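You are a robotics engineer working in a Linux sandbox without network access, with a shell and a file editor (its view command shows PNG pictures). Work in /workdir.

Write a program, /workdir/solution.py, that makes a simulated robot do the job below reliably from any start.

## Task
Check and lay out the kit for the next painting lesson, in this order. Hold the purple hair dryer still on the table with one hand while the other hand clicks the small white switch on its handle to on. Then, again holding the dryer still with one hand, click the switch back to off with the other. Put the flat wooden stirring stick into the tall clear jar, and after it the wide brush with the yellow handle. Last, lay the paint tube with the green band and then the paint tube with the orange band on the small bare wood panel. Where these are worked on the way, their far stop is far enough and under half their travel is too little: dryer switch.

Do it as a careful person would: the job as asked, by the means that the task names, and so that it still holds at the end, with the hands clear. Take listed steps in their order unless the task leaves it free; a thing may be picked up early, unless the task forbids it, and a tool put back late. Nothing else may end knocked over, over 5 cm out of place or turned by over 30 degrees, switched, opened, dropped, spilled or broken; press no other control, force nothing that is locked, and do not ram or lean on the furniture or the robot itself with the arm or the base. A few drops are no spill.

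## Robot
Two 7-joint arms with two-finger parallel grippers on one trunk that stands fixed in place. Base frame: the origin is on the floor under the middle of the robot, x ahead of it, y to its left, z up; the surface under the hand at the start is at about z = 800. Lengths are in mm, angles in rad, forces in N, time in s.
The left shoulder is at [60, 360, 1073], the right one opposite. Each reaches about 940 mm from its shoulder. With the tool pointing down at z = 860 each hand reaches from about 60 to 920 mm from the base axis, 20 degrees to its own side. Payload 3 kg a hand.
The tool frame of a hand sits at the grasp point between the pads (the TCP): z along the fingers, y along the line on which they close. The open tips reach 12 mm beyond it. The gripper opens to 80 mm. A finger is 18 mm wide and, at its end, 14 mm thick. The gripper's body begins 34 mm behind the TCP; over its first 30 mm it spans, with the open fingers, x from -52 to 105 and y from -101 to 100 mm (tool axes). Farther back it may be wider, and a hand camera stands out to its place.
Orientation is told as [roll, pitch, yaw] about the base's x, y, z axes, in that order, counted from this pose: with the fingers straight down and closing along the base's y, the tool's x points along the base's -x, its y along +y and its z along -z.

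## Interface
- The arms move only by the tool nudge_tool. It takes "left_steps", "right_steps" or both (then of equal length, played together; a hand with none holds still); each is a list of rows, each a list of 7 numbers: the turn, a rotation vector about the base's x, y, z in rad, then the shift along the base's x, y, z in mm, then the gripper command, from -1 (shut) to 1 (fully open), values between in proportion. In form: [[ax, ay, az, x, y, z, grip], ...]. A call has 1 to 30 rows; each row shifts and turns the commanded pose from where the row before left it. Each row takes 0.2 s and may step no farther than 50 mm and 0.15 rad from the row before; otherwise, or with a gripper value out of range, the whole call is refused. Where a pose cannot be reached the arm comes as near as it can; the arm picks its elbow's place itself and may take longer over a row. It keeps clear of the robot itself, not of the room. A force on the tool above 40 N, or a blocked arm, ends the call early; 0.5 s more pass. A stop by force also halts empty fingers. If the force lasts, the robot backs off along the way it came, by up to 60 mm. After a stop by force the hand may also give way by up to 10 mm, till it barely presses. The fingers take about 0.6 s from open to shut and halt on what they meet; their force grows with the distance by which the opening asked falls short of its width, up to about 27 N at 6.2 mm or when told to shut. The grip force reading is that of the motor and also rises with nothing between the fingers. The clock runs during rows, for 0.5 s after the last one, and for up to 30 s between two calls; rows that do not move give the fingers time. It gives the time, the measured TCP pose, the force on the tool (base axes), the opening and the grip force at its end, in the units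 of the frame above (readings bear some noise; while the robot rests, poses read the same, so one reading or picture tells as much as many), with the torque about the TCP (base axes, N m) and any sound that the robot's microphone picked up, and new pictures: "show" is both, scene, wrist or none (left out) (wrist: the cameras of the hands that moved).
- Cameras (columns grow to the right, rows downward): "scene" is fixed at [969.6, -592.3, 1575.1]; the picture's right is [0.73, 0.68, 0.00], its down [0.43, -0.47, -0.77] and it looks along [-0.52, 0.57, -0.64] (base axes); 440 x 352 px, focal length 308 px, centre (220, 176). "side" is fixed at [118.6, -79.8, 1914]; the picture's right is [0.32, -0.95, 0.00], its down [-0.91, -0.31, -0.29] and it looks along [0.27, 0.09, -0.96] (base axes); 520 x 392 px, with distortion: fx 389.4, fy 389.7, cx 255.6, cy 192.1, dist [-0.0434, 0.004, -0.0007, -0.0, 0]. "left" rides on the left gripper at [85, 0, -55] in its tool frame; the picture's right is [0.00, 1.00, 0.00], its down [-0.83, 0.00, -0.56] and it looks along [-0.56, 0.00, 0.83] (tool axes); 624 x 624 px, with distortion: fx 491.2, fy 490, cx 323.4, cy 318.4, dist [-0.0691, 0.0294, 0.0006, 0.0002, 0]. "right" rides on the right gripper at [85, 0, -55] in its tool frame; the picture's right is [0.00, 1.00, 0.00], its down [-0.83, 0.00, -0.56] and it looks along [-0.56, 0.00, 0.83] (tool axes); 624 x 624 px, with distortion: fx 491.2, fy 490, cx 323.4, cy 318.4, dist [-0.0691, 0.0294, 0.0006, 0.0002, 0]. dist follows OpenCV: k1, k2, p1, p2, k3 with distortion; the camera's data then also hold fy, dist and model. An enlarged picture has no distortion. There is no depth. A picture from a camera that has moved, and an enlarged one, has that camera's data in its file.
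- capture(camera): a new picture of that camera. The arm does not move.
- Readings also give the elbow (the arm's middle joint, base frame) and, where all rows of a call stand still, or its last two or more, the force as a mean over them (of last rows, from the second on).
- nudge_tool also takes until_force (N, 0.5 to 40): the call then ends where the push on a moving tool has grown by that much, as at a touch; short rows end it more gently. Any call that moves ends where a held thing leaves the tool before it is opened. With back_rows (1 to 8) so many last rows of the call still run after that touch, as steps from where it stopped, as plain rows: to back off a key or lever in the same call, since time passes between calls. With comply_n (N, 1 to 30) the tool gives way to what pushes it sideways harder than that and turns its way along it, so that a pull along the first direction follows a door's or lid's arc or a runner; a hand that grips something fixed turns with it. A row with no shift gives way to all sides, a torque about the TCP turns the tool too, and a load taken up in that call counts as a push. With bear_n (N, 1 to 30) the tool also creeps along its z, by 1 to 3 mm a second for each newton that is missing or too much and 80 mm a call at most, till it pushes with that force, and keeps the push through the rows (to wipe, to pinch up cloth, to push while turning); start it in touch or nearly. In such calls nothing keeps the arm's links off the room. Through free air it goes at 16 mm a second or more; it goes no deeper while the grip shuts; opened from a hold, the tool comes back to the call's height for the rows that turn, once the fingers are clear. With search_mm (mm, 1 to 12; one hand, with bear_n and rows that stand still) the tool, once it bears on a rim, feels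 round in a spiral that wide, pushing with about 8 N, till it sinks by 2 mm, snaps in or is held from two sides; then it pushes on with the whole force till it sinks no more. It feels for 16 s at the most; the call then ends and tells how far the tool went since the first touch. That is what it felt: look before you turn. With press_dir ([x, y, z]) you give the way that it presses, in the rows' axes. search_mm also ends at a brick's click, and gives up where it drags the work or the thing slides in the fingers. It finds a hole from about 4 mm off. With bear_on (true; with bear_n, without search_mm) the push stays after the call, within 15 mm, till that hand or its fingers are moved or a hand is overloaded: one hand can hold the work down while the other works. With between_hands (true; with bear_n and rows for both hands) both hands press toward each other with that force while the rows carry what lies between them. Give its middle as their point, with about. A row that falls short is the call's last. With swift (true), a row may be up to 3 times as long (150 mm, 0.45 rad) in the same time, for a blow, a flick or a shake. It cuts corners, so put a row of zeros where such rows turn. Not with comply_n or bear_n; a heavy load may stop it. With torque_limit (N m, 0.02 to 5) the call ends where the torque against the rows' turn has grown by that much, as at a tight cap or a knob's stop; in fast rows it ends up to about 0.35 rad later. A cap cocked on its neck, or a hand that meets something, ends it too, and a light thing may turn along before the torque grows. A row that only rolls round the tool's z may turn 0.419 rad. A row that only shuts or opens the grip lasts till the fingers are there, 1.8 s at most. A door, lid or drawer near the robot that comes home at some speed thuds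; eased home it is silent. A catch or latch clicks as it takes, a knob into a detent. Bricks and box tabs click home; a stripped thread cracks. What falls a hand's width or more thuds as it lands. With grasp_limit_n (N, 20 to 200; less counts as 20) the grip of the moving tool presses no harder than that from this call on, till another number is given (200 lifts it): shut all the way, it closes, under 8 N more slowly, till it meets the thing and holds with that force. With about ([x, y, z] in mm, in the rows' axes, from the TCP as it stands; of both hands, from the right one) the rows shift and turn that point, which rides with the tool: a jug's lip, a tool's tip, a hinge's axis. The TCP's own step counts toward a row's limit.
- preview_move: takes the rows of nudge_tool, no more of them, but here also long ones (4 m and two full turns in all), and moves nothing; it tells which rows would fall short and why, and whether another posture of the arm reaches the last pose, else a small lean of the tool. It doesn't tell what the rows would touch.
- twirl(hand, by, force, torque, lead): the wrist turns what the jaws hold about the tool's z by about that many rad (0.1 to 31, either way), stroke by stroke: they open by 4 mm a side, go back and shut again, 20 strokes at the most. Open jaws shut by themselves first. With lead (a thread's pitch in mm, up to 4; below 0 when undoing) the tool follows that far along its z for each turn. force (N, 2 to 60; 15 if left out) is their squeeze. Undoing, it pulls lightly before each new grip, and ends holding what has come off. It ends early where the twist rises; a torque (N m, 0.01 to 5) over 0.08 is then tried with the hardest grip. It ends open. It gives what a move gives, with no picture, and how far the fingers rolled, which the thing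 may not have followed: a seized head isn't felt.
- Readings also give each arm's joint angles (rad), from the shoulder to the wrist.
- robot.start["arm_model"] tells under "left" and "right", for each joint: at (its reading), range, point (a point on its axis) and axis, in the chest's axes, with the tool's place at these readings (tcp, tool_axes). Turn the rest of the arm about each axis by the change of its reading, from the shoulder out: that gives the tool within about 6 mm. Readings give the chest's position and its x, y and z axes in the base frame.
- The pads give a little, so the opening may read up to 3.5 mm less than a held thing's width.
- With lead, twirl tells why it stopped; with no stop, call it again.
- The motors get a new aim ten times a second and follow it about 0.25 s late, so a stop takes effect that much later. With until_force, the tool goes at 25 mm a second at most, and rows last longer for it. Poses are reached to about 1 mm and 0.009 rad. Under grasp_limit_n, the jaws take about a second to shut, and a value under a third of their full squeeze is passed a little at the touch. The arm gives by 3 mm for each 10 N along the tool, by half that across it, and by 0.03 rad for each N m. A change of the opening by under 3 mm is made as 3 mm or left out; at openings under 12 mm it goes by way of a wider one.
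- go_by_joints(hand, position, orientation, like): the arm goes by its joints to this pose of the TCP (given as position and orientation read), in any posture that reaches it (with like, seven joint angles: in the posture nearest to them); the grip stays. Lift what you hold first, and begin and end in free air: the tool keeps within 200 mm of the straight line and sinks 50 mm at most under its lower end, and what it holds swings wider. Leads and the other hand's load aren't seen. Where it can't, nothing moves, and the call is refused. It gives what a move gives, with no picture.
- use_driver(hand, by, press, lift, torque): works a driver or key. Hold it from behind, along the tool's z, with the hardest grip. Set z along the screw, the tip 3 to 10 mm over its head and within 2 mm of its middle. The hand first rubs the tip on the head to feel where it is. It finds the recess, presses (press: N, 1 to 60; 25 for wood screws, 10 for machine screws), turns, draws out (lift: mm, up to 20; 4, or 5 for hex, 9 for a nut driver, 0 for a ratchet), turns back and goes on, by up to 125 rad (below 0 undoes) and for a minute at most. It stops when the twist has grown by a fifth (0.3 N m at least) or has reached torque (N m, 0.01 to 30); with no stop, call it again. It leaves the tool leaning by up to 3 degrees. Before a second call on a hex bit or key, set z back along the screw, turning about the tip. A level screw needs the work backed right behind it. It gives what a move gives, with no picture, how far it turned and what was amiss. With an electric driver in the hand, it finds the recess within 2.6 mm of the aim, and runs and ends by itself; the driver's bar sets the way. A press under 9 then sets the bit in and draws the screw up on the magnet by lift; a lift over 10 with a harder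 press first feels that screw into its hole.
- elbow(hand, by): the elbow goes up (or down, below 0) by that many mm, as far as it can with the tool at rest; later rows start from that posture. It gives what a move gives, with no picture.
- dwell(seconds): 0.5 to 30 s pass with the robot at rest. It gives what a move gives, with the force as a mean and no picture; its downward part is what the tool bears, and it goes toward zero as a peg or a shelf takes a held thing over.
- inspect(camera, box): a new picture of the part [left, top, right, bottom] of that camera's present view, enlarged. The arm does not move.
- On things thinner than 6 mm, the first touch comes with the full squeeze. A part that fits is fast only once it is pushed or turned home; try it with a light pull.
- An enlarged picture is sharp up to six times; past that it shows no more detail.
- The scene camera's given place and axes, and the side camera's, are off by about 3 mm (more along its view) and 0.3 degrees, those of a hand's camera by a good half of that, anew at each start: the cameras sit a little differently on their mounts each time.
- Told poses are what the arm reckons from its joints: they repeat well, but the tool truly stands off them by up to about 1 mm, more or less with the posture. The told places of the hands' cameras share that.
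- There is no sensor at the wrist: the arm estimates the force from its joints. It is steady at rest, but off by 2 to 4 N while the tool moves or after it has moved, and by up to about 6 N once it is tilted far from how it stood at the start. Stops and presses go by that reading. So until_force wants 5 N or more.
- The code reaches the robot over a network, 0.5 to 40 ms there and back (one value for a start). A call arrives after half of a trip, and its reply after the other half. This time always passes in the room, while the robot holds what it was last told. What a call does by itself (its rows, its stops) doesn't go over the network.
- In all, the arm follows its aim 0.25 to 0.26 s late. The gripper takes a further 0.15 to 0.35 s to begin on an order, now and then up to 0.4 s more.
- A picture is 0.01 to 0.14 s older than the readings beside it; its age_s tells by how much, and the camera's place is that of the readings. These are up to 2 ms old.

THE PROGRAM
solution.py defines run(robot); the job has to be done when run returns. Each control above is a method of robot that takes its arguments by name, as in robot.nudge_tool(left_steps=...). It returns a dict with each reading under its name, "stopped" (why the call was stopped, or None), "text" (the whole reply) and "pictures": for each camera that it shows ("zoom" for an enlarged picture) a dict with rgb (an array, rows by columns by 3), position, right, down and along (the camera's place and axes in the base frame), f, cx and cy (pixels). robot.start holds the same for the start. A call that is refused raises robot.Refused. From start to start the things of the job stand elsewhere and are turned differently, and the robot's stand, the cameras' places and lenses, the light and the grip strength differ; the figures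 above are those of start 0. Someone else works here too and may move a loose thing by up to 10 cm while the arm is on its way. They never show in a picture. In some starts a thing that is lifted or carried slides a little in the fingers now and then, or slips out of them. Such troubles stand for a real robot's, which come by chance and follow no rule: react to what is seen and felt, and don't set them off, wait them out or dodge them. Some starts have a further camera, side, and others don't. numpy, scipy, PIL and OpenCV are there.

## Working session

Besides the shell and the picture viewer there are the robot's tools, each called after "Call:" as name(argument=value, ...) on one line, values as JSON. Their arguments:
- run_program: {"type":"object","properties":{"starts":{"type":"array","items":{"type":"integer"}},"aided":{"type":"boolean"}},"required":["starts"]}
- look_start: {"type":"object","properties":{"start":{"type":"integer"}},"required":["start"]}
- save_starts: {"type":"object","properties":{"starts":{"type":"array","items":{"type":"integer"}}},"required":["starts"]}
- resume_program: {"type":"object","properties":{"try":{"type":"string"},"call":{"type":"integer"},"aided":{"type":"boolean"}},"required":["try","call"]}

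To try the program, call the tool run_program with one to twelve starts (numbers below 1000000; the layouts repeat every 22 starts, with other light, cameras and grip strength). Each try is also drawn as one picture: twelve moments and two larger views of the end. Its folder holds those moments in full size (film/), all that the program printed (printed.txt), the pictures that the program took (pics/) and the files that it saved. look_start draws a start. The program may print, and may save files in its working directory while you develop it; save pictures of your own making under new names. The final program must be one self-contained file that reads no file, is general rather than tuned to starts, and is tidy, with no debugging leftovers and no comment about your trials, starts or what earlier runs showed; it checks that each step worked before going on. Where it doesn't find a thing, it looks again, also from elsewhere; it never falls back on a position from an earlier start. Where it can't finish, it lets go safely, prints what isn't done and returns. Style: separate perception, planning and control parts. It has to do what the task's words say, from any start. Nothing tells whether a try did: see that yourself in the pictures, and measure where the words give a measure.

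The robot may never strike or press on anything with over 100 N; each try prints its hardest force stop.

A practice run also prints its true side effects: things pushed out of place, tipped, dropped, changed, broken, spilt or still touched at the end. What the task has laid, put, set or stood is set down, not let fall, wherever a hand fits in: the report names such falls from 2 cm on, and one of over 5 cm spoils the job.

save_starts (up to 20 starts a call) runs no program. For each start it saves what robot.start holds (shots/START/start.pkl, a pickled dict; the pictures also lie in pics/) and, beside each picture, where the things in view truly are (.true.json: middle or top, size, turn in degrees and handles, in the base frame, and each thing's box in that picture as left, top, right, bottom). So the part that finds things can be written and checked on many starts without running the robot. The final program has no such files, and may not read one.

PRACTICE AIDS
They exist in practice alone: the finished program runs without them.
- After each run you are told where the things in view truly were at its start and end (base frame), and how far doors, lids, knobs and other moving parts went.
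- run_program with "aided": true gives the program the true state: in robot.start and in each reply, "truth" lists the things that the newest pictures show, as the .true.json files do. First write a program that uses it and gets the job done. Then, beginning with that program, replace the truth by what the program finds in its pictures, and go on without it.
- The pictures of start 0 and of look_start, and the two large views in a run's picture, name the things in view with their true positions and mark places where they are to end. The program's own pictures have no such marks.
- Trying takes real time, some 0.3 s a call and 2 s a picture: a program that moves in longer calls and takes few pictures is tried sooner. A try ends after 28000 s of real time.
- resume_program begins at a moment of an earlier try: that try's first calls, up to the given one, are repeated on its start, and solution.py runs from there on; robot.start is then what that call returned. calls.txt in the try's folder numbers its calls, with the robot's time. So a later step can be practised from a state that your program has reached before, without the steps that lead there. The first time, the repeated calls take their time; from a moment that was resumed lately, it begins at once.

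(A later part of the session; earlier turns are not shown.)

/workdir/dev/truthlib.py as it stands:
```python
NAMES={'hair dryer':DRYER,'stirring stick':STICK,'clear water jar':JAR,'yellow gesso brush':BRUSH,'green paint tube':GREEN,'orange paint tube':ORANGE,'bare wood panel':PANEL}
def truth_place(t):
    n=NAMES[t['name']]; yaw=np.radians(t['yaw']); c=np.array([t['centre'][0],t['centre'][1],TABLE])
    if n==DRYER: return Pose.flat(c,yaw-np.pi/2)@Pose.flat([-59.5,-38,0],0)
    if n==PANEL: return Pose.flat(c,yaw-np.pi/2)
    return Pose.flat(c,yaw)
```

```bash
cd /workdir; cat src/f_job.py; cat dev/logwrap.py dev/exp1.py dev/replay.py dev/edit.py
```

```text
# ======================================================================================
# The job
# ======================================================================================

ATTEMPTS = 7
LOOKS = 5
SEARCH_POINTS = np.array([[x, y, TABLE] for x in (340, 570, 800) for y in (-350, -120, 110, 340)], float)


class Job:
    """The steps of the job, each checked by a look, and tried again where it went wrong."""

    def __init__(self, robot):
        start = robot.start
        chest = Pose(np.array(start["chest position"]), np.array(start["chest axes"]).T)
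        arms = {hand: Arm(start["arm_model"][hand], chest) for hand in HANDS}
        self.world = World()
        self.driver = Driver(robot, arms, self.world)
        self.eyes = Eyes(self.driver, self.world)
        self.planner = Planner(arms, self.world)
        self.mover = Mover(self.driver, self.planner)
        self.was_on = False
        self.let_go = set()     # things that the fingers have let go of in their places
        self.unmoved = {}       # places that a close look failed to bear out, though the thing was still there

    def run(self):
        steps = [("look over the table", self.survey), ("switch the hair dryer on and off again", self.check_dryer)]
        steps += [(f"put the {name} {'into' if GOAL[name] == JAR else 'on'} the {GOAL[name]}",
                   lambda name=name: self.lay_out(name)) for name in GOAL]
        steps.append(("make sure that both tubes lie on the panel", self.check_panel))
        while steps and self.attempt(*steps[0]):
            steps.pop(0)
        self.clear_hands()
        print("Not done: " + "; ".join(title for title, _ in steps) if steps else "Done.")

    def attempt(self, title, action):
        for _ in range(ATTEMPTS):
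            try:
                action()
                return True
            except Trouble as trouble:
                print(f"Trouble while trying to {title}: {trouble}")
                self.recover()
        return False

    def recover(self):
        """Gets both hands clear of the things, the one with a thing in its fingers last."""
        for hand in sorted(HANDS, key=lambda hand: self.driver.openings[hand] == 0):
            with contextlib.suppress(Trouble):
                self.mover.withdraw(hand)

    def clear_hands(self):
        """Sets down whatever is still held, and takes both arms out of the way."""
        for hand in list(self.world.held):
            self.attempt("set down what is held", lambda: self.set_down(hand) if hand in self.world.held else None)
        for hand in HANDS + HANDS:
            with contextlib.suppress(Trouble):
                self.mover.rest(hand)

    # ---- looking ----

    def survey(self):
        """Looks at the far and the near half of the table with both hands."""
        views, pictures = {hand: [] for hand in HANDS}, {}
        for x, sides, tilt in ((600, (200, -200), 0.0), (400, (240, -180), 0.35)):
            goals = {hand: Pose(np.array([x, y, TABLE + 450]), turn([0, 1, 0], tilt) @ TOOL_DOWN)
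                     for hand, y in zip(HANDS, sides)}
            pictures = self.driver.slide_both(goals, show="wrist")["pictures"]
            for hand in HANDS:
                views[hand].append(self.eyes.develop(hand, pictures[hand]))
        for hand in HANDS:
            self.eyes.calibrate(hand, pictures[hand], views[hand])
        views = [view for pair in zip(*views.values()) for view in pair]
        for view in views:
            self.eyes.chart(view)
        for name in THINGS:
            self.eyes.seek(views[::-1], name)

    def view_of(self, target, distances=(330, 400, 520), leans=(0.0, 0.25, 0.5, 0.8)):
        """Takes a free hand to where its camera looks down on a point, and takes a picture."""
        stations = cheapest(station for hand in HANDS if hand not in self.world.held
                            for station in self.planner.views(hand, self.driver.joints(hand), target,
                                                              self.planner.scene(hand), distances, leans))
        return self.eyes.take(self.mover.go_to(stations, lambda _: 80.0).hand)

    def find(self, *names):
        """Searches the table for those of the things whose place is not known, beginning where they last were."""
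        for name in names:
            last = np.r_[self.world.lately.get(name, SEARCH_POINTS.mean(0))[:2], TABLE]
            for target in [last, *sorted(SEARCH_POINTS, key=lambda point: np.linalg.norm(point - last))]:
                if name not in self.world.places:
                    with contextlib.suppress(OutOfReach):
                        self.eyes.update(self.view_of(target + (name == JAR) * 100 * UP), name)
            if name not in self.world.places:
                raise Lost(f"the {name} is nowhere to be seen")

    def confirm(self, view, name):
        """Tells whether to go on toward a thing after this look at it. If not, it has been sought from above."""
        expected = self.world.places[name]
        if self.eyes.update(view, name):
            return True
        if name in self.unmoved and not differs(expected, self.unmoved[name], 12, np.pi):
            self.world.places[name] = expected
            return True
        self.world.places.pop(name, None)
        self.recover()
        self.find(name)
        if not differs(self.world.places[name], expected, 12, np.pi):
            self.unmoved[name] = self.world.places[name]
        return False

    def watch(self, put):
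        """The free hand's view of the jar, which the load hides from the hand that carries it."""
        hand, target = other(put.hand), self.world.places[JAR].at + 110 * UP
        scene = self.mover.surroundings(hand, self.planner.sweep(put.hand, *put.joints, self.planner.rests[put.hand]))
        stations = self.planner.views(hand, self.driver.joints(hand), target, scene, (420, 520, 660), (0.6, 0.4, 0.8, 1.05))
        with contextlib.suppress(OutOfReach):
            self.mover.go_to(stations, lambda _: 80.0, alone=False)
        return self.eyes.take(hand)

    # ---- the dryer ----

    def hold_dryer(self):
        """Grips the dryer where it lies, and returns the station of the hand that holds it."""
        driver = self.driver
        for _ in range(LOOKS):
            self.find(DRYER)
            planned = self.world.places[DRYER]
            hold = self.mover.go_to(self.planner.holds_to_click(), lambda _: DRYER_OPENING)
            hand = hold.hand
            for pose in hold.poses[:0:-1]:
                driver.slide(hand, self.world.places[DRYER] @ planned.inverse() @ pose)
                if not self.confirm(self.eyes.take(hand), DRYER) or differs(self.world.places[DRYER], planned, 15, 0.1):
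                    self.mover.withdraw(hand)
                    break
            else:
                hold.poses = [self.world.places[DRYER] @ planned.inverse() @ pose for pose in hold.poses]
                if driver.feel(hand, hold.poses[0], 5.0, 8) > 8:
                    raise Trouble("the fingers met something over the hair dryer")
                if not 22 < driver.jaws(hand, 0.0, grasp_limit_n=200) < 60:
                    raise Trouble("the fingers did not shut on the hair dryer")
                return hold
        raise Trouble("the hair dryer is not where it seemed to be")

    def see_switch(self, hand, *earlier):
        """Looks at the switch. Returns the view, the pose of the knob's top, and how far it has slid toward on."""
        view = self.eyes.take(hand)
        found = self.eyes.update(view, DRYER) and switch_at([*earlier, view], self.world.places[DRYER])
        if not found:
            raise Trouble("the switch is not to be seen")
        return view, *found

    def set_switch(self, click, holder, on):
        """Slides the switch to on or to off, until a look shows it there."""
        driver, hand, lift = self.driver, click.hand, 0.0
        for _ in range(LOOKS):
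            view, knob, slid = self.see_switch(hand)
            if slid > 0.7 * KNOB_TRAVEL if on else slid < 0.3 * KNOB_TRAVEL:
                return
            driver.slide(hand, (knob @ click.grip).shifted(24 * UP), 15.0)
            _, knob, slid = self.see_switch(hand, view)
            if driver.width(holder) < 22:
                raise Trouble("the hair dryer is no longer held")
            left = KNOB_TRAVEL - slid if on else slid
            way = (KNOB_TRAVEL + 2 if left > 0.7 * KNOB_TRAVEL else left + 3) * knob.axes[:, 0] * (-1 if on else 1)
            width = self.mover.flick(hand, (knob @ click.grip).shifted(lift * UP), way)
            lift += 1.5 if width > KNOB_WIDTH + 2 else -1.2
        raise Trouble("the switch does not move")

    def check_dryer(self):
        driver = self.driver
        hold = self.hold_dryer()
        hand = other(hold.hand)
        click = self.mover.go_to(self.planner.clicks(hand, driver.bulk(hold.hand)), lambda _: KNOB_OPENING, alone=False)
        if not self.was_on:
            self.set_switch(click, hold.hand, on=True)
            self.was_on = True
        self.set_switch(click, hold.hand, on=False)
        driver.slide(hand, click.poses[-1])
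        self.mover.rest(hand)
        driver.jaws(hold.hand, DRYER_OPENING)
        for pose in hold.poses[1:]:
            driver.slide(hold.hand, pose)

    # ---- the kit ----

    def take(self, name):
        """Picks the thing up so that it can go to its goal, turning it round on the table first if need be."""
        for count in range(LOOKS + 2):
            self.find(GOAL[name], name)
            picks, spots = self.planner.transfers(name), None
            if not picks:
                spots = self.planner.handy_spots(name)
                picks = self.planner.reseats(name, spots)
            planned = self.mover.go_to(picks, lambda pick: opening_for(name, pick.grip.at[0]))
            hand = planned.hand
            if not self.confirm(self.eyes.take(hand), name):
                continue
            pick = self.mover.nearby([pick for pick in self.planner.picks(hand, name, reseat=bool(spots))
                                      if pick.option == planned.option and pick.cost < planned.cost + 2.5])
            if pick is None:
                continue
            place = self.world.places[name]
            self.driver.slide(hand, pick.poses[-1])
            self.driver.slide(hand, pick.poses[0].shifted(45 * UP))
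            if not self.confirm(self.eyes.take(hand), name) or differs(self.world.places[name], place, 8 + count, 0.15):
                self.mover.withdraw(hand)
                continue
            self.mover.grasp(pick, name, self.world.places[name])
            self.unmoved.pop(name, None)
            if not spots:
                return
            self.set_down(hand, spots)
        raise Trouble(f"the {name} is not where it seemed to be")

    def set_down(self, hand, spots=None):
        """Lays the held thing on the bare table."""
        name, grip = self.world.held[hand]
        spots = spots or self.planner.spots(name, self.driver.pose(hand).at)
        self.mover.lay(self.mover.go_to(self.planner.lays(hand, name, grip, spots)))

    def put(self, hand):
        """Takes the held thing to its goal, makes sure of the goal and of the grip, and puts it there."""
        name = self.world.held[hand][0]
        goal = GOAL[name]
        for _ in range(LOOKS):
            self.find(goal)
            puts = self.planner.puts(hand, *self.world.held[hand])
            if not puts:
                self.set_down(hand)
                raise Trouble(f"the {name} can't get to the {goal} as it is held")
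            put = self.mover.go_to(puts)
            views = [self.eyes.take(hand)] + ([self.watch(put)] if goal == JAR else [])
            if not self.confirm(views[-1], goal):
                continue
            if goal == JAR:
                self.world.held[hand] = name, grip_seen(views, name, self.driver.pose(hand), self.world.held[hand][1])
            puts = self.planner.puts(hand, *self.world.held[hand])
            put = self.mover.nearby([each for each in puts if each.cost < puts[0].cost + 2.5])
            if put:
                (self.mover.stand_in_jar if goal == JAR else self.mover.lay)(put)
                self.let_go.add(name)
                self.mover.park(other(hand))
                return
        raise Trouble(f"the {goal} is not where it seemed to be")

    def is_in_place(self, name):
        """Looks from above whether the thing is in the jar or on the panel."""
        goal = GOAL[name]
        for distance in (240, 330):
            self.find(goal)
            target = self.world.places[goal].at + (JAR_HEIGHT if goal == JAR else 60) * UP
            view = self.view_of(target, (distance, distance + 60), (0.0, 0.12, 0.3))
            if goal == PANEL and self.eyes.update(view, goal, name):
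                return self.world.lies_on_panel(name)
            if goal == JAR and self.eyes.update(view, goal):
                balls = leaning_in_jar(view, name, self.world.places[JAR])
                if balls is not None:
                    self.world.in_jar[name] = balls
                    return True
        return False

    def lay_out(self, name):
        if not self.world.held:
            if name in self.world.lately and name not in self.world.places and self.is_in_place(name):
                return
            try:
                self.take(name)
            except Lost as lost:
                if name not in self.let_go or GOAL[name] not in self.world.places:
                    raise
                print(f"Unsure: {lost}, but it was let go in its place.")
                return
        self.put(*self.world.held)
        if not self.is_in_place(name):
            raise Trouble(f"the {name} is not seen in its place")

    def check_panel(self):
        for name in TUBES:
            if not self.world.lies_on_panel(name) and (self.world.held or not self.is_in_place(name)):
                self.lay_out(name)


def run(robot):
    Job(robot).run()


# ---------------- DEV LOGGING (not part of the final program) ----------------
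import pickle,time,traceback,sys
VF=open('verbose.txt','w')
def vp(*a): print(*a,file=VF,flush=True)
np.set_printoptions(precision=1,suppress=True,linewidth=200)
LOG=[]; SEEKS=[]; TRUTH={}
_call=Driver.call
def call(self,control,**a):
    try: r=_call(self,control,**a)
    except Refusal as e:
        vp('  REFUSED',e); print('REFUSED',str(e)[:150]); raise
    held=[n for n,_ in self.world.held.values()]
    for t in r.get('truth') or []:
        o=TRUTH.get(t['name'])
        if o and NAMES.get(t['name']) not in held and np.linalg.norm(np.subtract(o['centre'],t['centre']))>6 and t['name']!='dryer switch': vp('JUMP',len(LOG)+1,t['name'],o['centre'],o.get('yaw'),t['centre'],t.get('yaw'))
        TRUTH[t['name']]=t
    h=a.get('hand') or a.get('camera') or ('left' if 'left_steps' in a else 'right')
    LOG.append((control,a,{k:v for k,v in r.items() if k!='pictures'},{'held':{k:(n,g.at,g.axes) for k,(n,g) in self.world.held.items()},'places':{n:(p.at,p.yaw) for n,p in self.world.places.items()}}))
    if 'left_position' in r: vp(f"  [{len(LOG)}] {r['time_s']} {control[:5]} {h} p={r[h+'_position']} F={r[h+'_ft_force']} w={r[h+'_gripper_width']} {(r['stopped'] or '')[:130]}")
    else: vp(f"  [{len(LOG)}] {control} {h}")
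    return r
Driver.call=call
def trace(cls,name,show=None):
    f=getattr(cls,name)
    def g(self,*a,**k):
        vp('>',name,*[x for x in a if isinstance(x,(str,bool))],*k.items()); t=time.process_time(); r=f(self,*a,**k)
        if show: vp('<',name,show(r),'%.1fs'%(time.process_time()-t))
        return r
    setattr(cls,name,g)
def gd(g): return 'x%.0f z%.0f p%.2f r%.2f s%+d'%(g.at[0],g.at[2],np.arcsin(g.axes[0,2]),np.arcsin(g.axes[1,2]),np.sign(g.axes[0,0]))
def st(s): return s and '%s cost %.1f %s %s'%(s.hand,s.cost,s.poses[0].at,gd(s.grip) if s.grip else '')
for n in ('survey','hold_dryer','set_switch','take','put','set_down','watch','view_of','recover'): trace(Job,n)
trace(Job,'is_in_place',str); trace(Job,'confirm',str); trace(Job,'find'); trace(Job,'see_switch',lambda r:'%s slid %.1f'%(r[1].at,r[2])+(' true %s %s'%(TRUTH['dryer switch']['centre'],TRUTH['dryer switch']['now']) if 'dryer switch' in TRUTH else ''))
trace(Mover,'go_to',st); trace(Mover,'nearby',st)
for n in ('grasp','lay','stand_in_jar','flick'): trace(Mover,n)
_record=Eyes.record
def record(self,name,s,view):
    _record(self,name,s,view); e=''
    for k,t in TRUTH.items():
        if NAMES.get(k)==name: d=truth_place(t).inverse()@s.pose; e='err %s %.1f'%(d.at[:2],np.degrees(d.yaw))
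    vp('    saw',name,s.pose.at,'%.0f q%.2f sh%.2f'%(np.degrees(s.pose.yaw),s.quality,s.share),e,'' if self.world.crossed.get(name) is None else 'CROSSED %.0f'%self.world.crossed[name])
Eyes.record=record
_seek=Eyes.seek
def seek(self,views,name):
    r=_seek(self,views,name)
    if len(views)==1 or not r: vp('    SEEK',name,r); SEEKS.append(1); len(SEEKS)<7 and print('seek',name,r,'@',len(LOG))
    return r
Eyes.seek=seek
_grip_seen=grip_seen
def grip_seen(views,name,tool,grip):
    g=_grip_seen(views,name,tool,grip); o=(tool@g.inverse()).at; t=[t['centre'] for k,t in TRUTH.items() if NAMES.get(k)==name]
    vp('    GRIP',gd(grip),'->',gd(g),o,t,[np.round(agreement(v,placed(PARTS[name],tool@g.inverse())),2).tolist() for v in views])
    if g is not grip: print('grip',gd(grip),'->',gd(g),'@',len(LOG))
    return g
_recover=Job.recover; DUMPS=[]
def recover(self):
    w=self.world
    if len(DUMPS)<4:
        DUMPS.append(dict(call=len(LOG),state={k:v for k,v in self.driver.state.items() if k!='pictures'},places={n:(p.at,p.axes) for n,p in w.places.items()},lately=dict(w.lately),held={k:(n,g.at,g.axes) for k,(n,g) in w.held.items()},in_jar=dict(w.in_jar),crossed=dict(w.crossed),bare=w.bare.astype(np.float16),dark=w.dark.astype(np.float16)))
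        pickle.dump(DUMPS,open('worlds.pkl','wb'))
    _recover(self)
Job.recover=recover
_print=print
def print(*a,**k):
    _print(*a,**k)
    if 'file' not in k: _print('PRINT',*a,file=VF,flush=True)
def run(robot):
    for t in robot.start.get('truth') or []: TRUTH[t['name']]=t
    pickle.dump({k:v for k,v in robot.start.items() if k!='pictures'},open('start.pkl','wb'))
    try: Job(robot).run()
    except Exception: print(traceback.format_exc()[-900:])
    finally:
        pickle.dump(LOG,open('log.pkl','wb')); vp('cpu',time.process_time())

def run(robot):
    J=Job(robot); d=J.driver; w=J.world
    w.places={DRYER:Pose.flat([531,-132,800],0),ORANGE:Pose.flat([743,-168,800],1.73),JAR:Pose.flat([437,373,800],0),PANEL:Pose.flat([700,50,800],0)}
    d.openings['right']=0.0
    tgt=np.array([720,-150,830.]); sc=J.mover.surroundings('left')
    st=J.planner.views('left',d.joints('left'),tgt,sc,(300,360),(1.05,0.9,0.8))
    J.mover.go_to(st,lambda _:80.0,alone=False)
    def shot(tag):
        r=d.call('capture',camera='left'); d.call('capture',camera='right'); s=d.call('dwell',seconds=0.5)
        print(tag,s['right_position'],s['right_ft_force'],s['right_gripper_width'],[(t['name'][:10],t['centre'],t.get('yaw')) for t in r.get('truth') or [] if t['name'] in('hair dryer','orange paint tube')])
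    shot('30')
    for h in (20,30,50): d.shift('right',h*UP,10.0); shot('lift')
    pickle.dump(LOG,open('log.pkl','wb'))
"""Feeds a Job with the logged replies of a run, up to a call."""
exec(open('/workdir/dev/vis.py').read())
class Halt(BaseException): pass
class Replay:
    class Refused(Exception): pass
    def __init__(self,run,upto):
        d='/workdir/runs/'+run; self.log=pickle.load(open(d+'/log.pkl','rb')); self.upto=upto; self.i=0
        self.start=arms_of(int(run.split('start')[1])%22)[0]
        if os.path.exists(d+'/start.pkl'): self.start=pickle.load(open(d+'/start.pkl','rb'))
        groups={}
        for f in sorted(glob.glob(d+'/pics/*.png')):
            if not os.path.basename(f).startswith('000'): groups.setdefault(os.path.basename(f).split('_')[0],[]).append(f)
        self.groups=[groups[k] for k in sorted(groups,key=int)]; self.g=0; self.files=[]
    def __getattr__(self,control):
        def call(**a):
            if self.i>=min(self.upto,len(self.log)) : raise Halt()
            c,b,r,*_=self.log[self.i]
            if c!=control: print('DIVERGED at',self.i+1,c,control); raise Halt()
            self.i+=1; r=dict(r)
            if c in('capture','inspect') or b.get('show'):
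                self.files=self.groups[self.g]; r['pictures']={os.path.basename(f).split('_')[1][:-4]:load_pic(f) for f in self.files}; self.g+=1
            return r
        return call
def replay(run,upto=9999):
    J=Job(Replay(run,upto)); J.views=[]
    _d=J.eyes.develop
    def develop(h,p): v=_d(h,p); v.call=J.driver.robot.i; J.views.append(v); return v
    J.eyes.develop=develop
    try: J.run()
    except Halt: pass
    return J
def sub(f,*pairs):
    f='/workdir/'+f; s=open(f).read()
    for a,b in pairs:
        assert s.count(a)==1,(f,a,s.count(a)); s=s.replace(a,b)
    open(f,'w').write(s)
def between(f,a,b,new):
    f='/workdir/'+f; s=open(f).read(); i=s.index(a); j=s.index(b,i) if b else len(s); open(f,'w').write(s[:i]+new+s[j:])
```

```bash
cd /workdir; ls runs/013_start22016/pics | tail -30; ls runs/014_start22016/pics | tail -20; cat dev/vis.py dev/common.py dev/data.py dev/t_plan.py; python - <<'E'
import cv2,glob,numpy as np
fs=[glob.glob('runs/013_start22016/pics/%d_right.png'%i)[0] for i in (166,170,174,179)]+[glob.glob('runs/014_start22016/pics/%d_right.png'%i)[0] for i in (169,173,178,182)]
im=[cv2.resize(cv2.imread(f),(460,460)) for f in fs]
cv2.imwrite('tmp/m1.png',np.vstack([np.hstack(im[:4]),np.hstack(im[4:])]))
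E
```

```text
165_left.json
165_left.png
166_right.json
166_right.png
169_left.json
169_left.png
170_right.json
170_right.png
173_left.json
173_left.png
174_right.json
174_right.png
178_left.json
178_left.png
179_right.json
179_right.png
182_left.json
182_left.png
183_right.json
183_right.png
186_left.json
186_left.png
187_right.json
187_right.png
168_left.json
168_left.png
169_right.json
169_right.png
172_left.json
172_left.png
173_right.json
173_right.png
177_left.json
177_left.png
178_right.json
178_right.png
181_left.json
181_left.png
182_right.json
182_right.png
exec(open('/workdir/dev/data.py').read())
COL={'purple':(255,0,255),'wood':(0,0,255),'yellow':(255,0,0),'green':(0,255,0),'orange':(255,255,0),'dark':(0,255,255),'':(255,255,255)}
class Fake: start=None
ARMS=arms_of(0)[1]
def eyes_for(R):
    """Eyes calibrated on a run's survey; returns eyes, survey views"""
    w=World(); d=Driver(Fake,ARMS,w); E=Eyes(d,w); out=[]
    for h in HANDS:
        xs=[x for x in R if x['camera']==h and x['survey']]; vs=[dev(E,x) for x in xs]
        if xs: E.calibrate(h,load_pic(xs[0]['file']),vs)
        out+=vs
    return E,out
def dev(E,x):
    E.driver.state=x['state']; v=E.develop(x['camera'],load_pic(x['file'])); v.file=x['file']; return v
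def draw(v,parts=(),k=1,crop=None):
    im=cv2.resize(np.clip(v.rgb[...,::-1]*(0.6+0.4*v.clear[...,None])*1.25,0,255).astype(np.uint8),None,fx=k,fy=k,interpolation=cv2.INTER_CUBIC)
    for part in parts:
        o=(np.clip(v.outline(part.points),-3000,3000)+.5)*k-.5
        cv2.polylines(im,[np.round(o*8).astype(np.int32)],True,COL.get(part.paint,(0,128,255)),1,cv2.LINE_AA,3)
    if crop:
        c=(v.project(crop[0])[0]*k).astype(int); h=crop[1]//2
        im=cv2.getRectSubPix(im,(2*h,2*h),(float(c[0]),float(c[1])))
    return im
def label(im,t): im=np.ascontiguousarray(im); cv2.putText(im,t,(4,18),0,.55,(0,0,255),2); return im
def sheet(ims,nc,out='/workdir/tmp/m1.png'):
    ims=list(ims)
    while len(ims)%nc: ims.append(np.zeros_like(ims[0]))
    cv2.imwrite(out,np.vstack([np.hstack(ims[i:i+nc]) for i in range(0,len(ims),nc)]))
def err(n,p,t):
    d=(t.inverse()@p); a=np.degrees(d.yaw)
    if n in(STICK,PANEL): a=(a+90)%180-90
    if n==JAR: return np.r_[(p.at-t.at)[:2],0]
    return np.r_[d.at[:2],a]
import pickle,sys,json,time,os,glob
os.environ.setdefault('OMP_NUM_THREADS','1')
for f in sorted(glob.glob('/workdir/src/[a-f]*.py'))+['/workdir/dev/truthlib.py']: exec(compile(open(f).read(),f,'exec'))
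np.set_printoptions(precision=2,suppress=True,linewidth=200)
def gd(g): return 'x%.0f z%.0f p%.2f r%.2f s%+d'%(g.at[0],g.at[2],np.arcsin(g.axes[0,2]),np.arcsin(g.axes[1,2]),np.sign(g.axes[0,0]))
def arms_of(s):
    st=pickle.load(open(f'/workdir/shots/{s}/start.pkl','rb'))
    chest=Pose(np.array(st['chest position']),np.array(st['chest axes']).T)
    return st,{h:Arm(st['arm_model'][h],chest) for h in HANDS}
def setup(s):
    st,arms=arms_of(s); w=World()
    for c in ['scene','side','left','right']:
        f=f'/workdir/shots/{s}/pics/000_{c}.true.json'
        if os.path.exists(f):
            for t in json.load(open(f))['things']:
                if t['name'] in NAMES: w.places[NAMES[t['name']]]=truth_place(t)
    w.bare[w.grid[...,0]>280]=1
    return st,arms,w,Planner(arms,w)
def load_world(run,k=0):
    d=pickle.load(open(f'/workdir/runs/{run}/worlds.pkl','rb'))[k]; w=World(); arms=arms_of(int(run.split('start')[1])%22)[1]
    w.places={n:Pose(*p) for n,p in d['places'].items()}; w.held={h:(n,Pose(a,x)) for h,(n,a,x) in d['held'].items()}
    w.lately,w.in_jar,w.crossed,w.bare,w.dark=d['lately'],d['in_jar'],d['crossed'],d['bare'].astype(float),d['dark'].astype(float)
    return d['state'],arms,w,Planner(arms,w)
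exec(open('/workdir/dev/common.py').read())
def load_pic(f):
    m=json.load(open(f[:-4]+'.json')); m['rgb']=cv2.imread(f)[...,::-1].copy(); return m
def records(run):
    """camera, file, state, truth for every picture of an aided run"""
    run='/workdir/runs/'+run; out=[]
    files=sorted(f for f in glob.glob(run+'/pics/*.png') if not os.path.basename(f).startswith('000'))
    if os.path.exists(run+'/survey.pkl'):
        d=pickle.load(open(run+'/survey.pkl','rb')); tr={}
        for v in d['views']:
            for t in v.get('truth') or []: tr[t['name']]=t
        for i,v in enumerate(d['views']):
            for c in v['pictures']: out.append(dict(camera=c,file=f'{run}/pics/{i+1:03d}_{c}.png',state={k:x for k,x in v.items() if k!='pictures'},truth=tr,survey=True))
        return out
    log=pickle.load(open(run+'/log.pkl','rb'))
    groups={}
    for f in files: groups.setdefault(os.path.basename(f)[:3],[]).append(f)
    groups=[groups[k] for k in sorted(groups)]; state=None; tr={}; g=0
    for i,(control,a,r,*_) in enumerate(log):
        if 'left_position' in r: state=r
        for t in r.get('truth') or []: tr[t['name']]=t
        if control in('capture','inspect') or a.get('show'):
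            t2=dict(tr)
            if i+1<len(log) and log[i+1][0]=='capture':
                for t in log[i+1][2].get('truth') or []: t2[t['name']]=t
            for f in groups[g]:
                if state: out.append(dict(camera=os.path.basename(f)[4:-4],file=f,state=state,truth=t2,survey=control!='capture',call=i+1))
            g+=1
    assert g==len(groups),(g,len(groups))
    return out
def tool_pose(state,h): return Pose(np.array(state[h+'_position']),Rotation.from_euler('xyz',state[h+'_orientation']).as_matrix()@TOOL_DOWN)
def truth_places(tr):
    out={}
    for n,t in tr.items():
        if n in NAMES:
            p=truth_place(t); N=NAMES[n]
            if N in(GREEN,ORANGE):
                if t['centre'][2]>822: continue
                if t['centre'][2]>814: p=p.shifted(UP*9)
            if N in(STICK,BRUSH) and t['centre'][2]>810: continue
            out[N]=p
    return out
def runs(*pats): return [os.path.basename(r) for p in pats for r in sorted(glob.glob('/workdir/runs/'+p))]
exec(open('/workdir/dev/common.py').read())
for s in map(int,sys.argv[1:]):
    st,arms,w,P=setup(s); t0=time.time()
    if s%22==20: w.crossed[GREEN]=12.5
    hs=P.holds_to_click()
    def rt(h,q,start=None,**k):
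        t=time.time(); r=P.route(h,P.rests[h] if start is None else start,q,P.scene(h,**k)); return 'route%s/%.1f'%(len(r) if r else 'NONE',time.time()-t)
    if hs:
        h=hs[0]; g=w.places[DRYER].inverse()@h.poses[0]; t1=time.time(); b=arms[h.hand].bulk(h.joints[0],52); c=P.clicks(other(h.hand),b)
        print(s,'hold',h.hand,'%.1f'%h.cost,g.at,g.axes[:,2],rt(h.hand,h.joints[-1]),*(('click %.1f'%c[0].cost,gd(c[0].grip),rt(c[0].hand,c[0].joints[-1],partner=b)) if c else ('NO CLICK',)),'t%.1f'%(t1-t0))
    else: print(s,'NO PAIR')
    for n in (STICK,BRUSH,GREEN,ORANGE):
        t0=time.time(); pl=P.transfers(n)
        if not pl:
            sp=P.handy_spots(n); rs=P.reseats(n,sp)
            if not rs: print('   NO',n,len(sp)); continue
            l=P.lays(rs[0].hand,n,rs[0].grip,sp)[0]; old=w.places[n]; w.places[n]=sp[l.option][0]
            print('   reseat',n,rs[0].hand,gd(rs[0].grip),'%.1f'%rs[0].cost,old.at[:2],round(old.yaw,1),'->',w.places[n].at[:2],round(w.places[n].yaw,1),'t%.1f'%(time.time()-t0)); t0=time.time(); pl=P.transfers(n)
            if not pl: print('   STILL NO'); continue
        t1=time.time(); p=pl[0]; put=P.puts(p.hand,n,p.grip)[0]; o=put.poses[0]@p.grip.inverse()
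        r1=rt(p.hand,p.joints[-1]); del w.places[n]; r2=rt(p.hand,put.joints[-1],p.joints[-1],load=p.grip.inverse().carry(BALLS[n]))
        g=w.places[GOAL[n]].at+UP*(110 if GOAL[n]==JAR else 0); H=other(p.hand)
        vs=P.views(H,P.rests[H],g,P.scene(H,P.sweep(put.hand,*put.joints,P.rests[put.hand])),(420,520,640),(.6,.4,.8,1.))
        print('  ',n[:6],p.hand,'cost %.1f put %.1f'%(p.cost,put.cost),gd(p.grip),'' if p.draw is None else p.draw,r1,r2,'watch',('%.1f'%vs[0].cost,int(np.linalg.norm((vs[0].poses[0]@MOUNT).at-g)),rt(H,vs[0].joints[0],partner=arms[p.hand].bulk(put.joints[-1]))) if vs else 'NONE','t%.1f'%(t1-t0),flush=True)
        if n in TUBES: w.places[n]=o
```

View /workdir/tmp/m1.png

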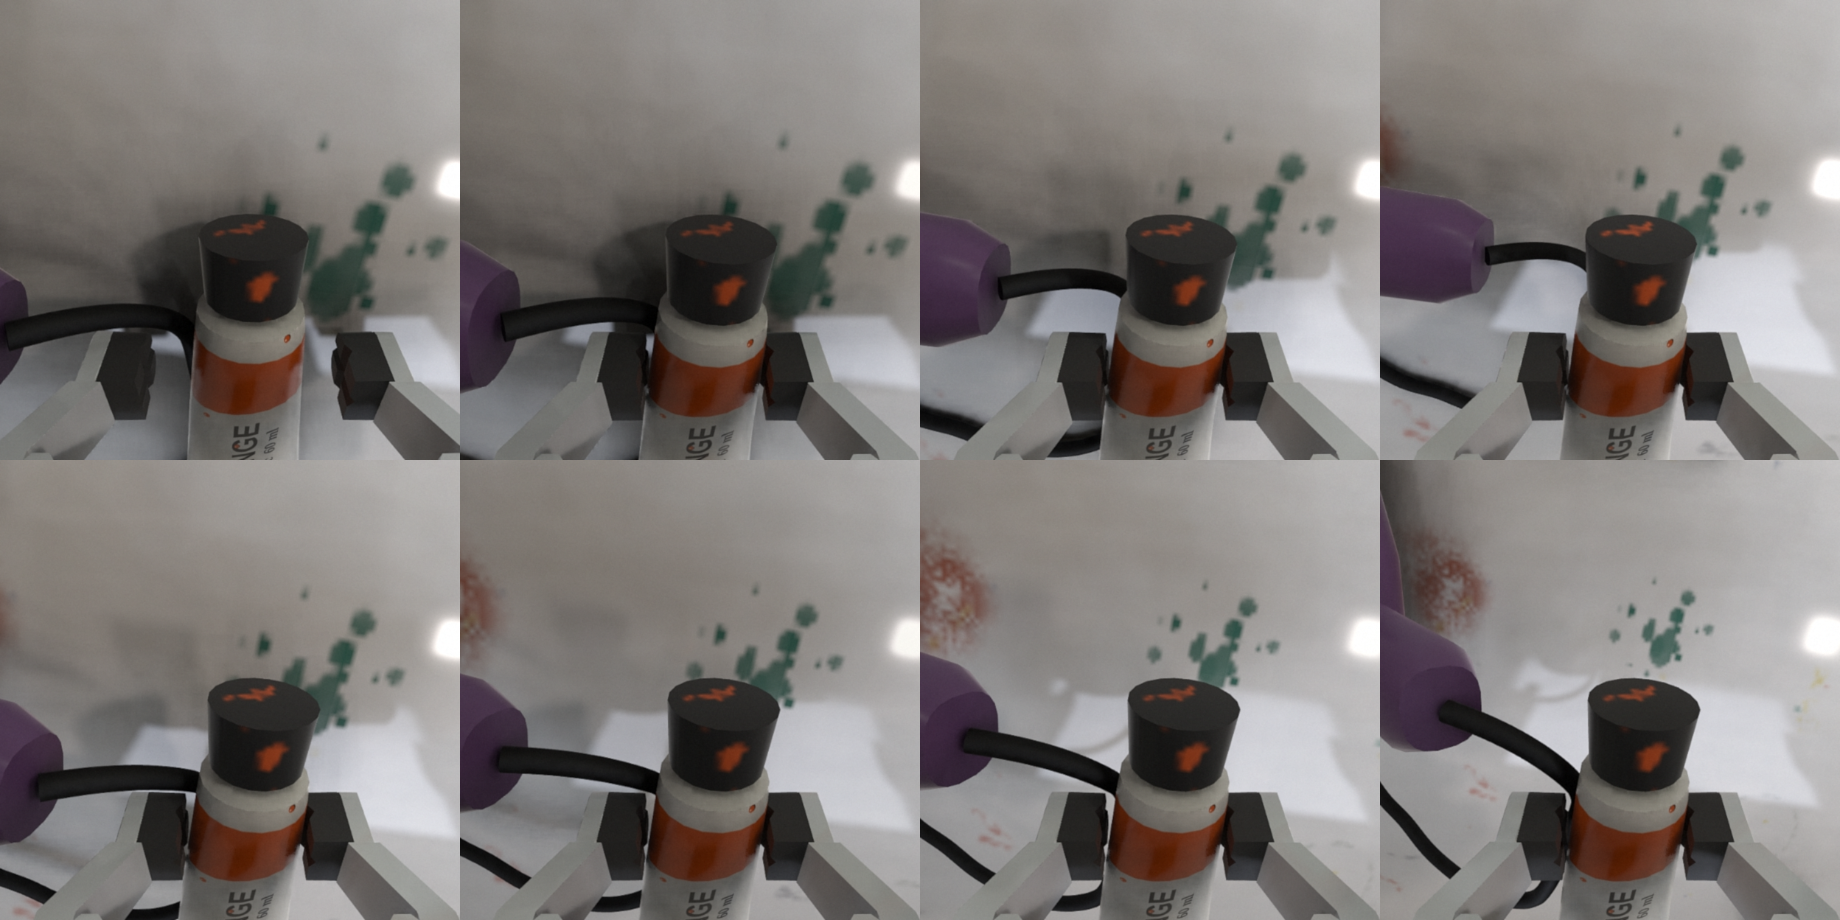

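```bash
cd /workdir; grep -n "take orange" -A40 runs/012_start22016/verbose.txt | cut -c1-170 | head -60; ls runs/012_start22016/pics | tr '\n' ' '; grep -l "take orange" runs/*/verbose.txt
```

```text
267:> take orange paint tube
268-> find wood panel orange paint tube
269-> go_to
270-  [125] 212.4 go_by left p=[299.7, 370.2, 1452.7] F=[0.1, 0.3, 0.9] w=79.5 
271-  [126] 213.6 nudge right p=[300.1, -369.8, 1453.0] F=[-0.1, 1.0, -0.7] w=52.2 
272-  [127] 216.4 go_by right p=[740.2, -148.6, 948.5] F=[1.3, 1.2, 0.4] w=52.2 
273-< go_to right cost 0.6 [ 740.  -148.1  818.5] x20 z18 p0.00 r0.00 s-1 0.0s
274-  [128] capture right
275-> confirm orange paint tube
276-    saw orange paint tube [ 741.7 -164.4  800. ] 98 q0.74 sh1.00  
277-< confirm True 0.3s
278-> nearby
279-< nearby None 0.0s
280-> find wood panel orange paint tube
281-> go_to
282-  [129] 222.5 go_by right p=[739.4, -144.9, 949.9] F=[0.0, 0.7, 0.1] w=52.2 
283-< go_to right cost 1.2 [ 739.  -144.5  819.7] x20 z20 p0.25 r0.00 s+1 0.0s
284-  [130] capture right
285-> confirm orange paint tube
286-    saw orange paint tube [ 743.  -168.5  800. ] 100 q0.77 sh1.00  
287-< confirm True 0.3s
288-> nearby
289-< nearby right cost 0.6 [ 739.5 -148.8  819.7] x20 z20 p0.25 r0.00 s+1 0.0s
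290-  [131] 223.9 nudge right p=[738.8, -148.7, 949.6] F=[-0.3, 1.2, 0.4] w=52.2 
291-  [132] 225.1 nudge right p=[739.8, -148.4, 865.3] F=[-0.2, 1.2, 0.4] w=52.2 
292-  [133] capture right
293-> confirm orange paint tube
294-    saw orange paint tube [ 743.1 -169.3  800. ] 100 q0.79 sh1.00  
295-< confirm True 0.2s
296-> grasp orange paint tube
297-  [134] 226.1 nudge right p=[740.3, -150.3, 843.7] F=[-0.7, 1.7, -0.2] w=52.2 
298-  [135] 228.3 nudge right p=[738.5, -148.8, 819.6] F=[1.1, 1.2, 1.9] w=52.2 
299-  [136] 230.5 nudge right p=[738.5, -149.1, 820.0] F=[0.9, 1.4, 1.4] w=32.5 
300-  [137] 231.8 nudge right p=[738.3, -149.1, 849.6] F=[-1.1, 1.5, -2.1] w=32.5 
301-  [138] 233.2 nudge right p=[738.6, -149.7, 950.0] F=[1.0, 1.3, -2.6] w=32.8 
302-> put right
303-> find wood panel
304-> go_to
305-  [139] 239.4 go_by right p=[712.8, 81.6, 929.1] F=[2.1, -0.4, -1.3] w=32.5 
306-< go_to right cost 0.3 [713.1  81.4 829. ]  0.0s
307-  [140] capture right
000_left.json 000_left.png 000_right.json 000_right.png 000_scene.json 000_scene.png 000_side.json 000_side.png 001_left.json 001_left.png 001_right.json 001_right.png 002_left.json 002_left.png 002_right.json 002_right.png 009_left.json 009_left.png 011_left.json 011_left.png 017_right.json 017_right.png 020_right.json 020_right.png 028_right.json 028_right.png 029_right.json 029_right.png 031_right.json 031_right.png 040_right.json 040_right.png 053_left.json 053_left.png 056_left.json 056_left.png 068_left.json 068_left.png 073_right.json 073_right.png 088_left.json 088_left.png 094_right.json 094_right.png 098_right.json 098_right.png 108_right.json 108_right.png 111_left.json 111_left.png 125_left.json 125_left.png 129_left.json 129_left.png 132_left.json 132_left.png 140_left.json 140_left.png 149_left.json 149_left.png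 154_right.json 154_right.png 156_right.json 156_right.png 160_right.json 160_right.png 168_right.json 168_right.png 177_right.json 177_right.png runs/009_start0/verbose.txt
runs/009_start1/verbose.txt
runs/010_start2/verbose.txt
runs/010_start3/verbose.txt
runs/010_start4/verbose.txt
runs/010_start6/verbose.txt
runs/010_start7/verbose.txt
runs/011_start1032/verbose.txt
runs/011_start2033/verbose.txt
runs/011_start3026/verbose.txt
runs/011_start4019/verbose.txt
runs/011_start5/verbose.txt
runs/011_start7/verbose.txt
runs/012_start11008/verbose.txt
runs/012_start13210/verbose.txt
runs/012_start15411/verbose.txt
runs/012_start17614/verbose.txt
runs/012_start19815/verbose.txt
runs/012_start22016/verbose.txt
```

```bash
cd /workdir; python - <<'E'
import cv2,glob,numpy as np
fs=['runs/012_start22016/pics/%d_right.png'%i for i in (154,156,160)]
im=[cv2.imread(f) for f in fs]
cv2.imwrite('tmp/m1.png',np.hstack(im))
E
```

```text
(no output)
```

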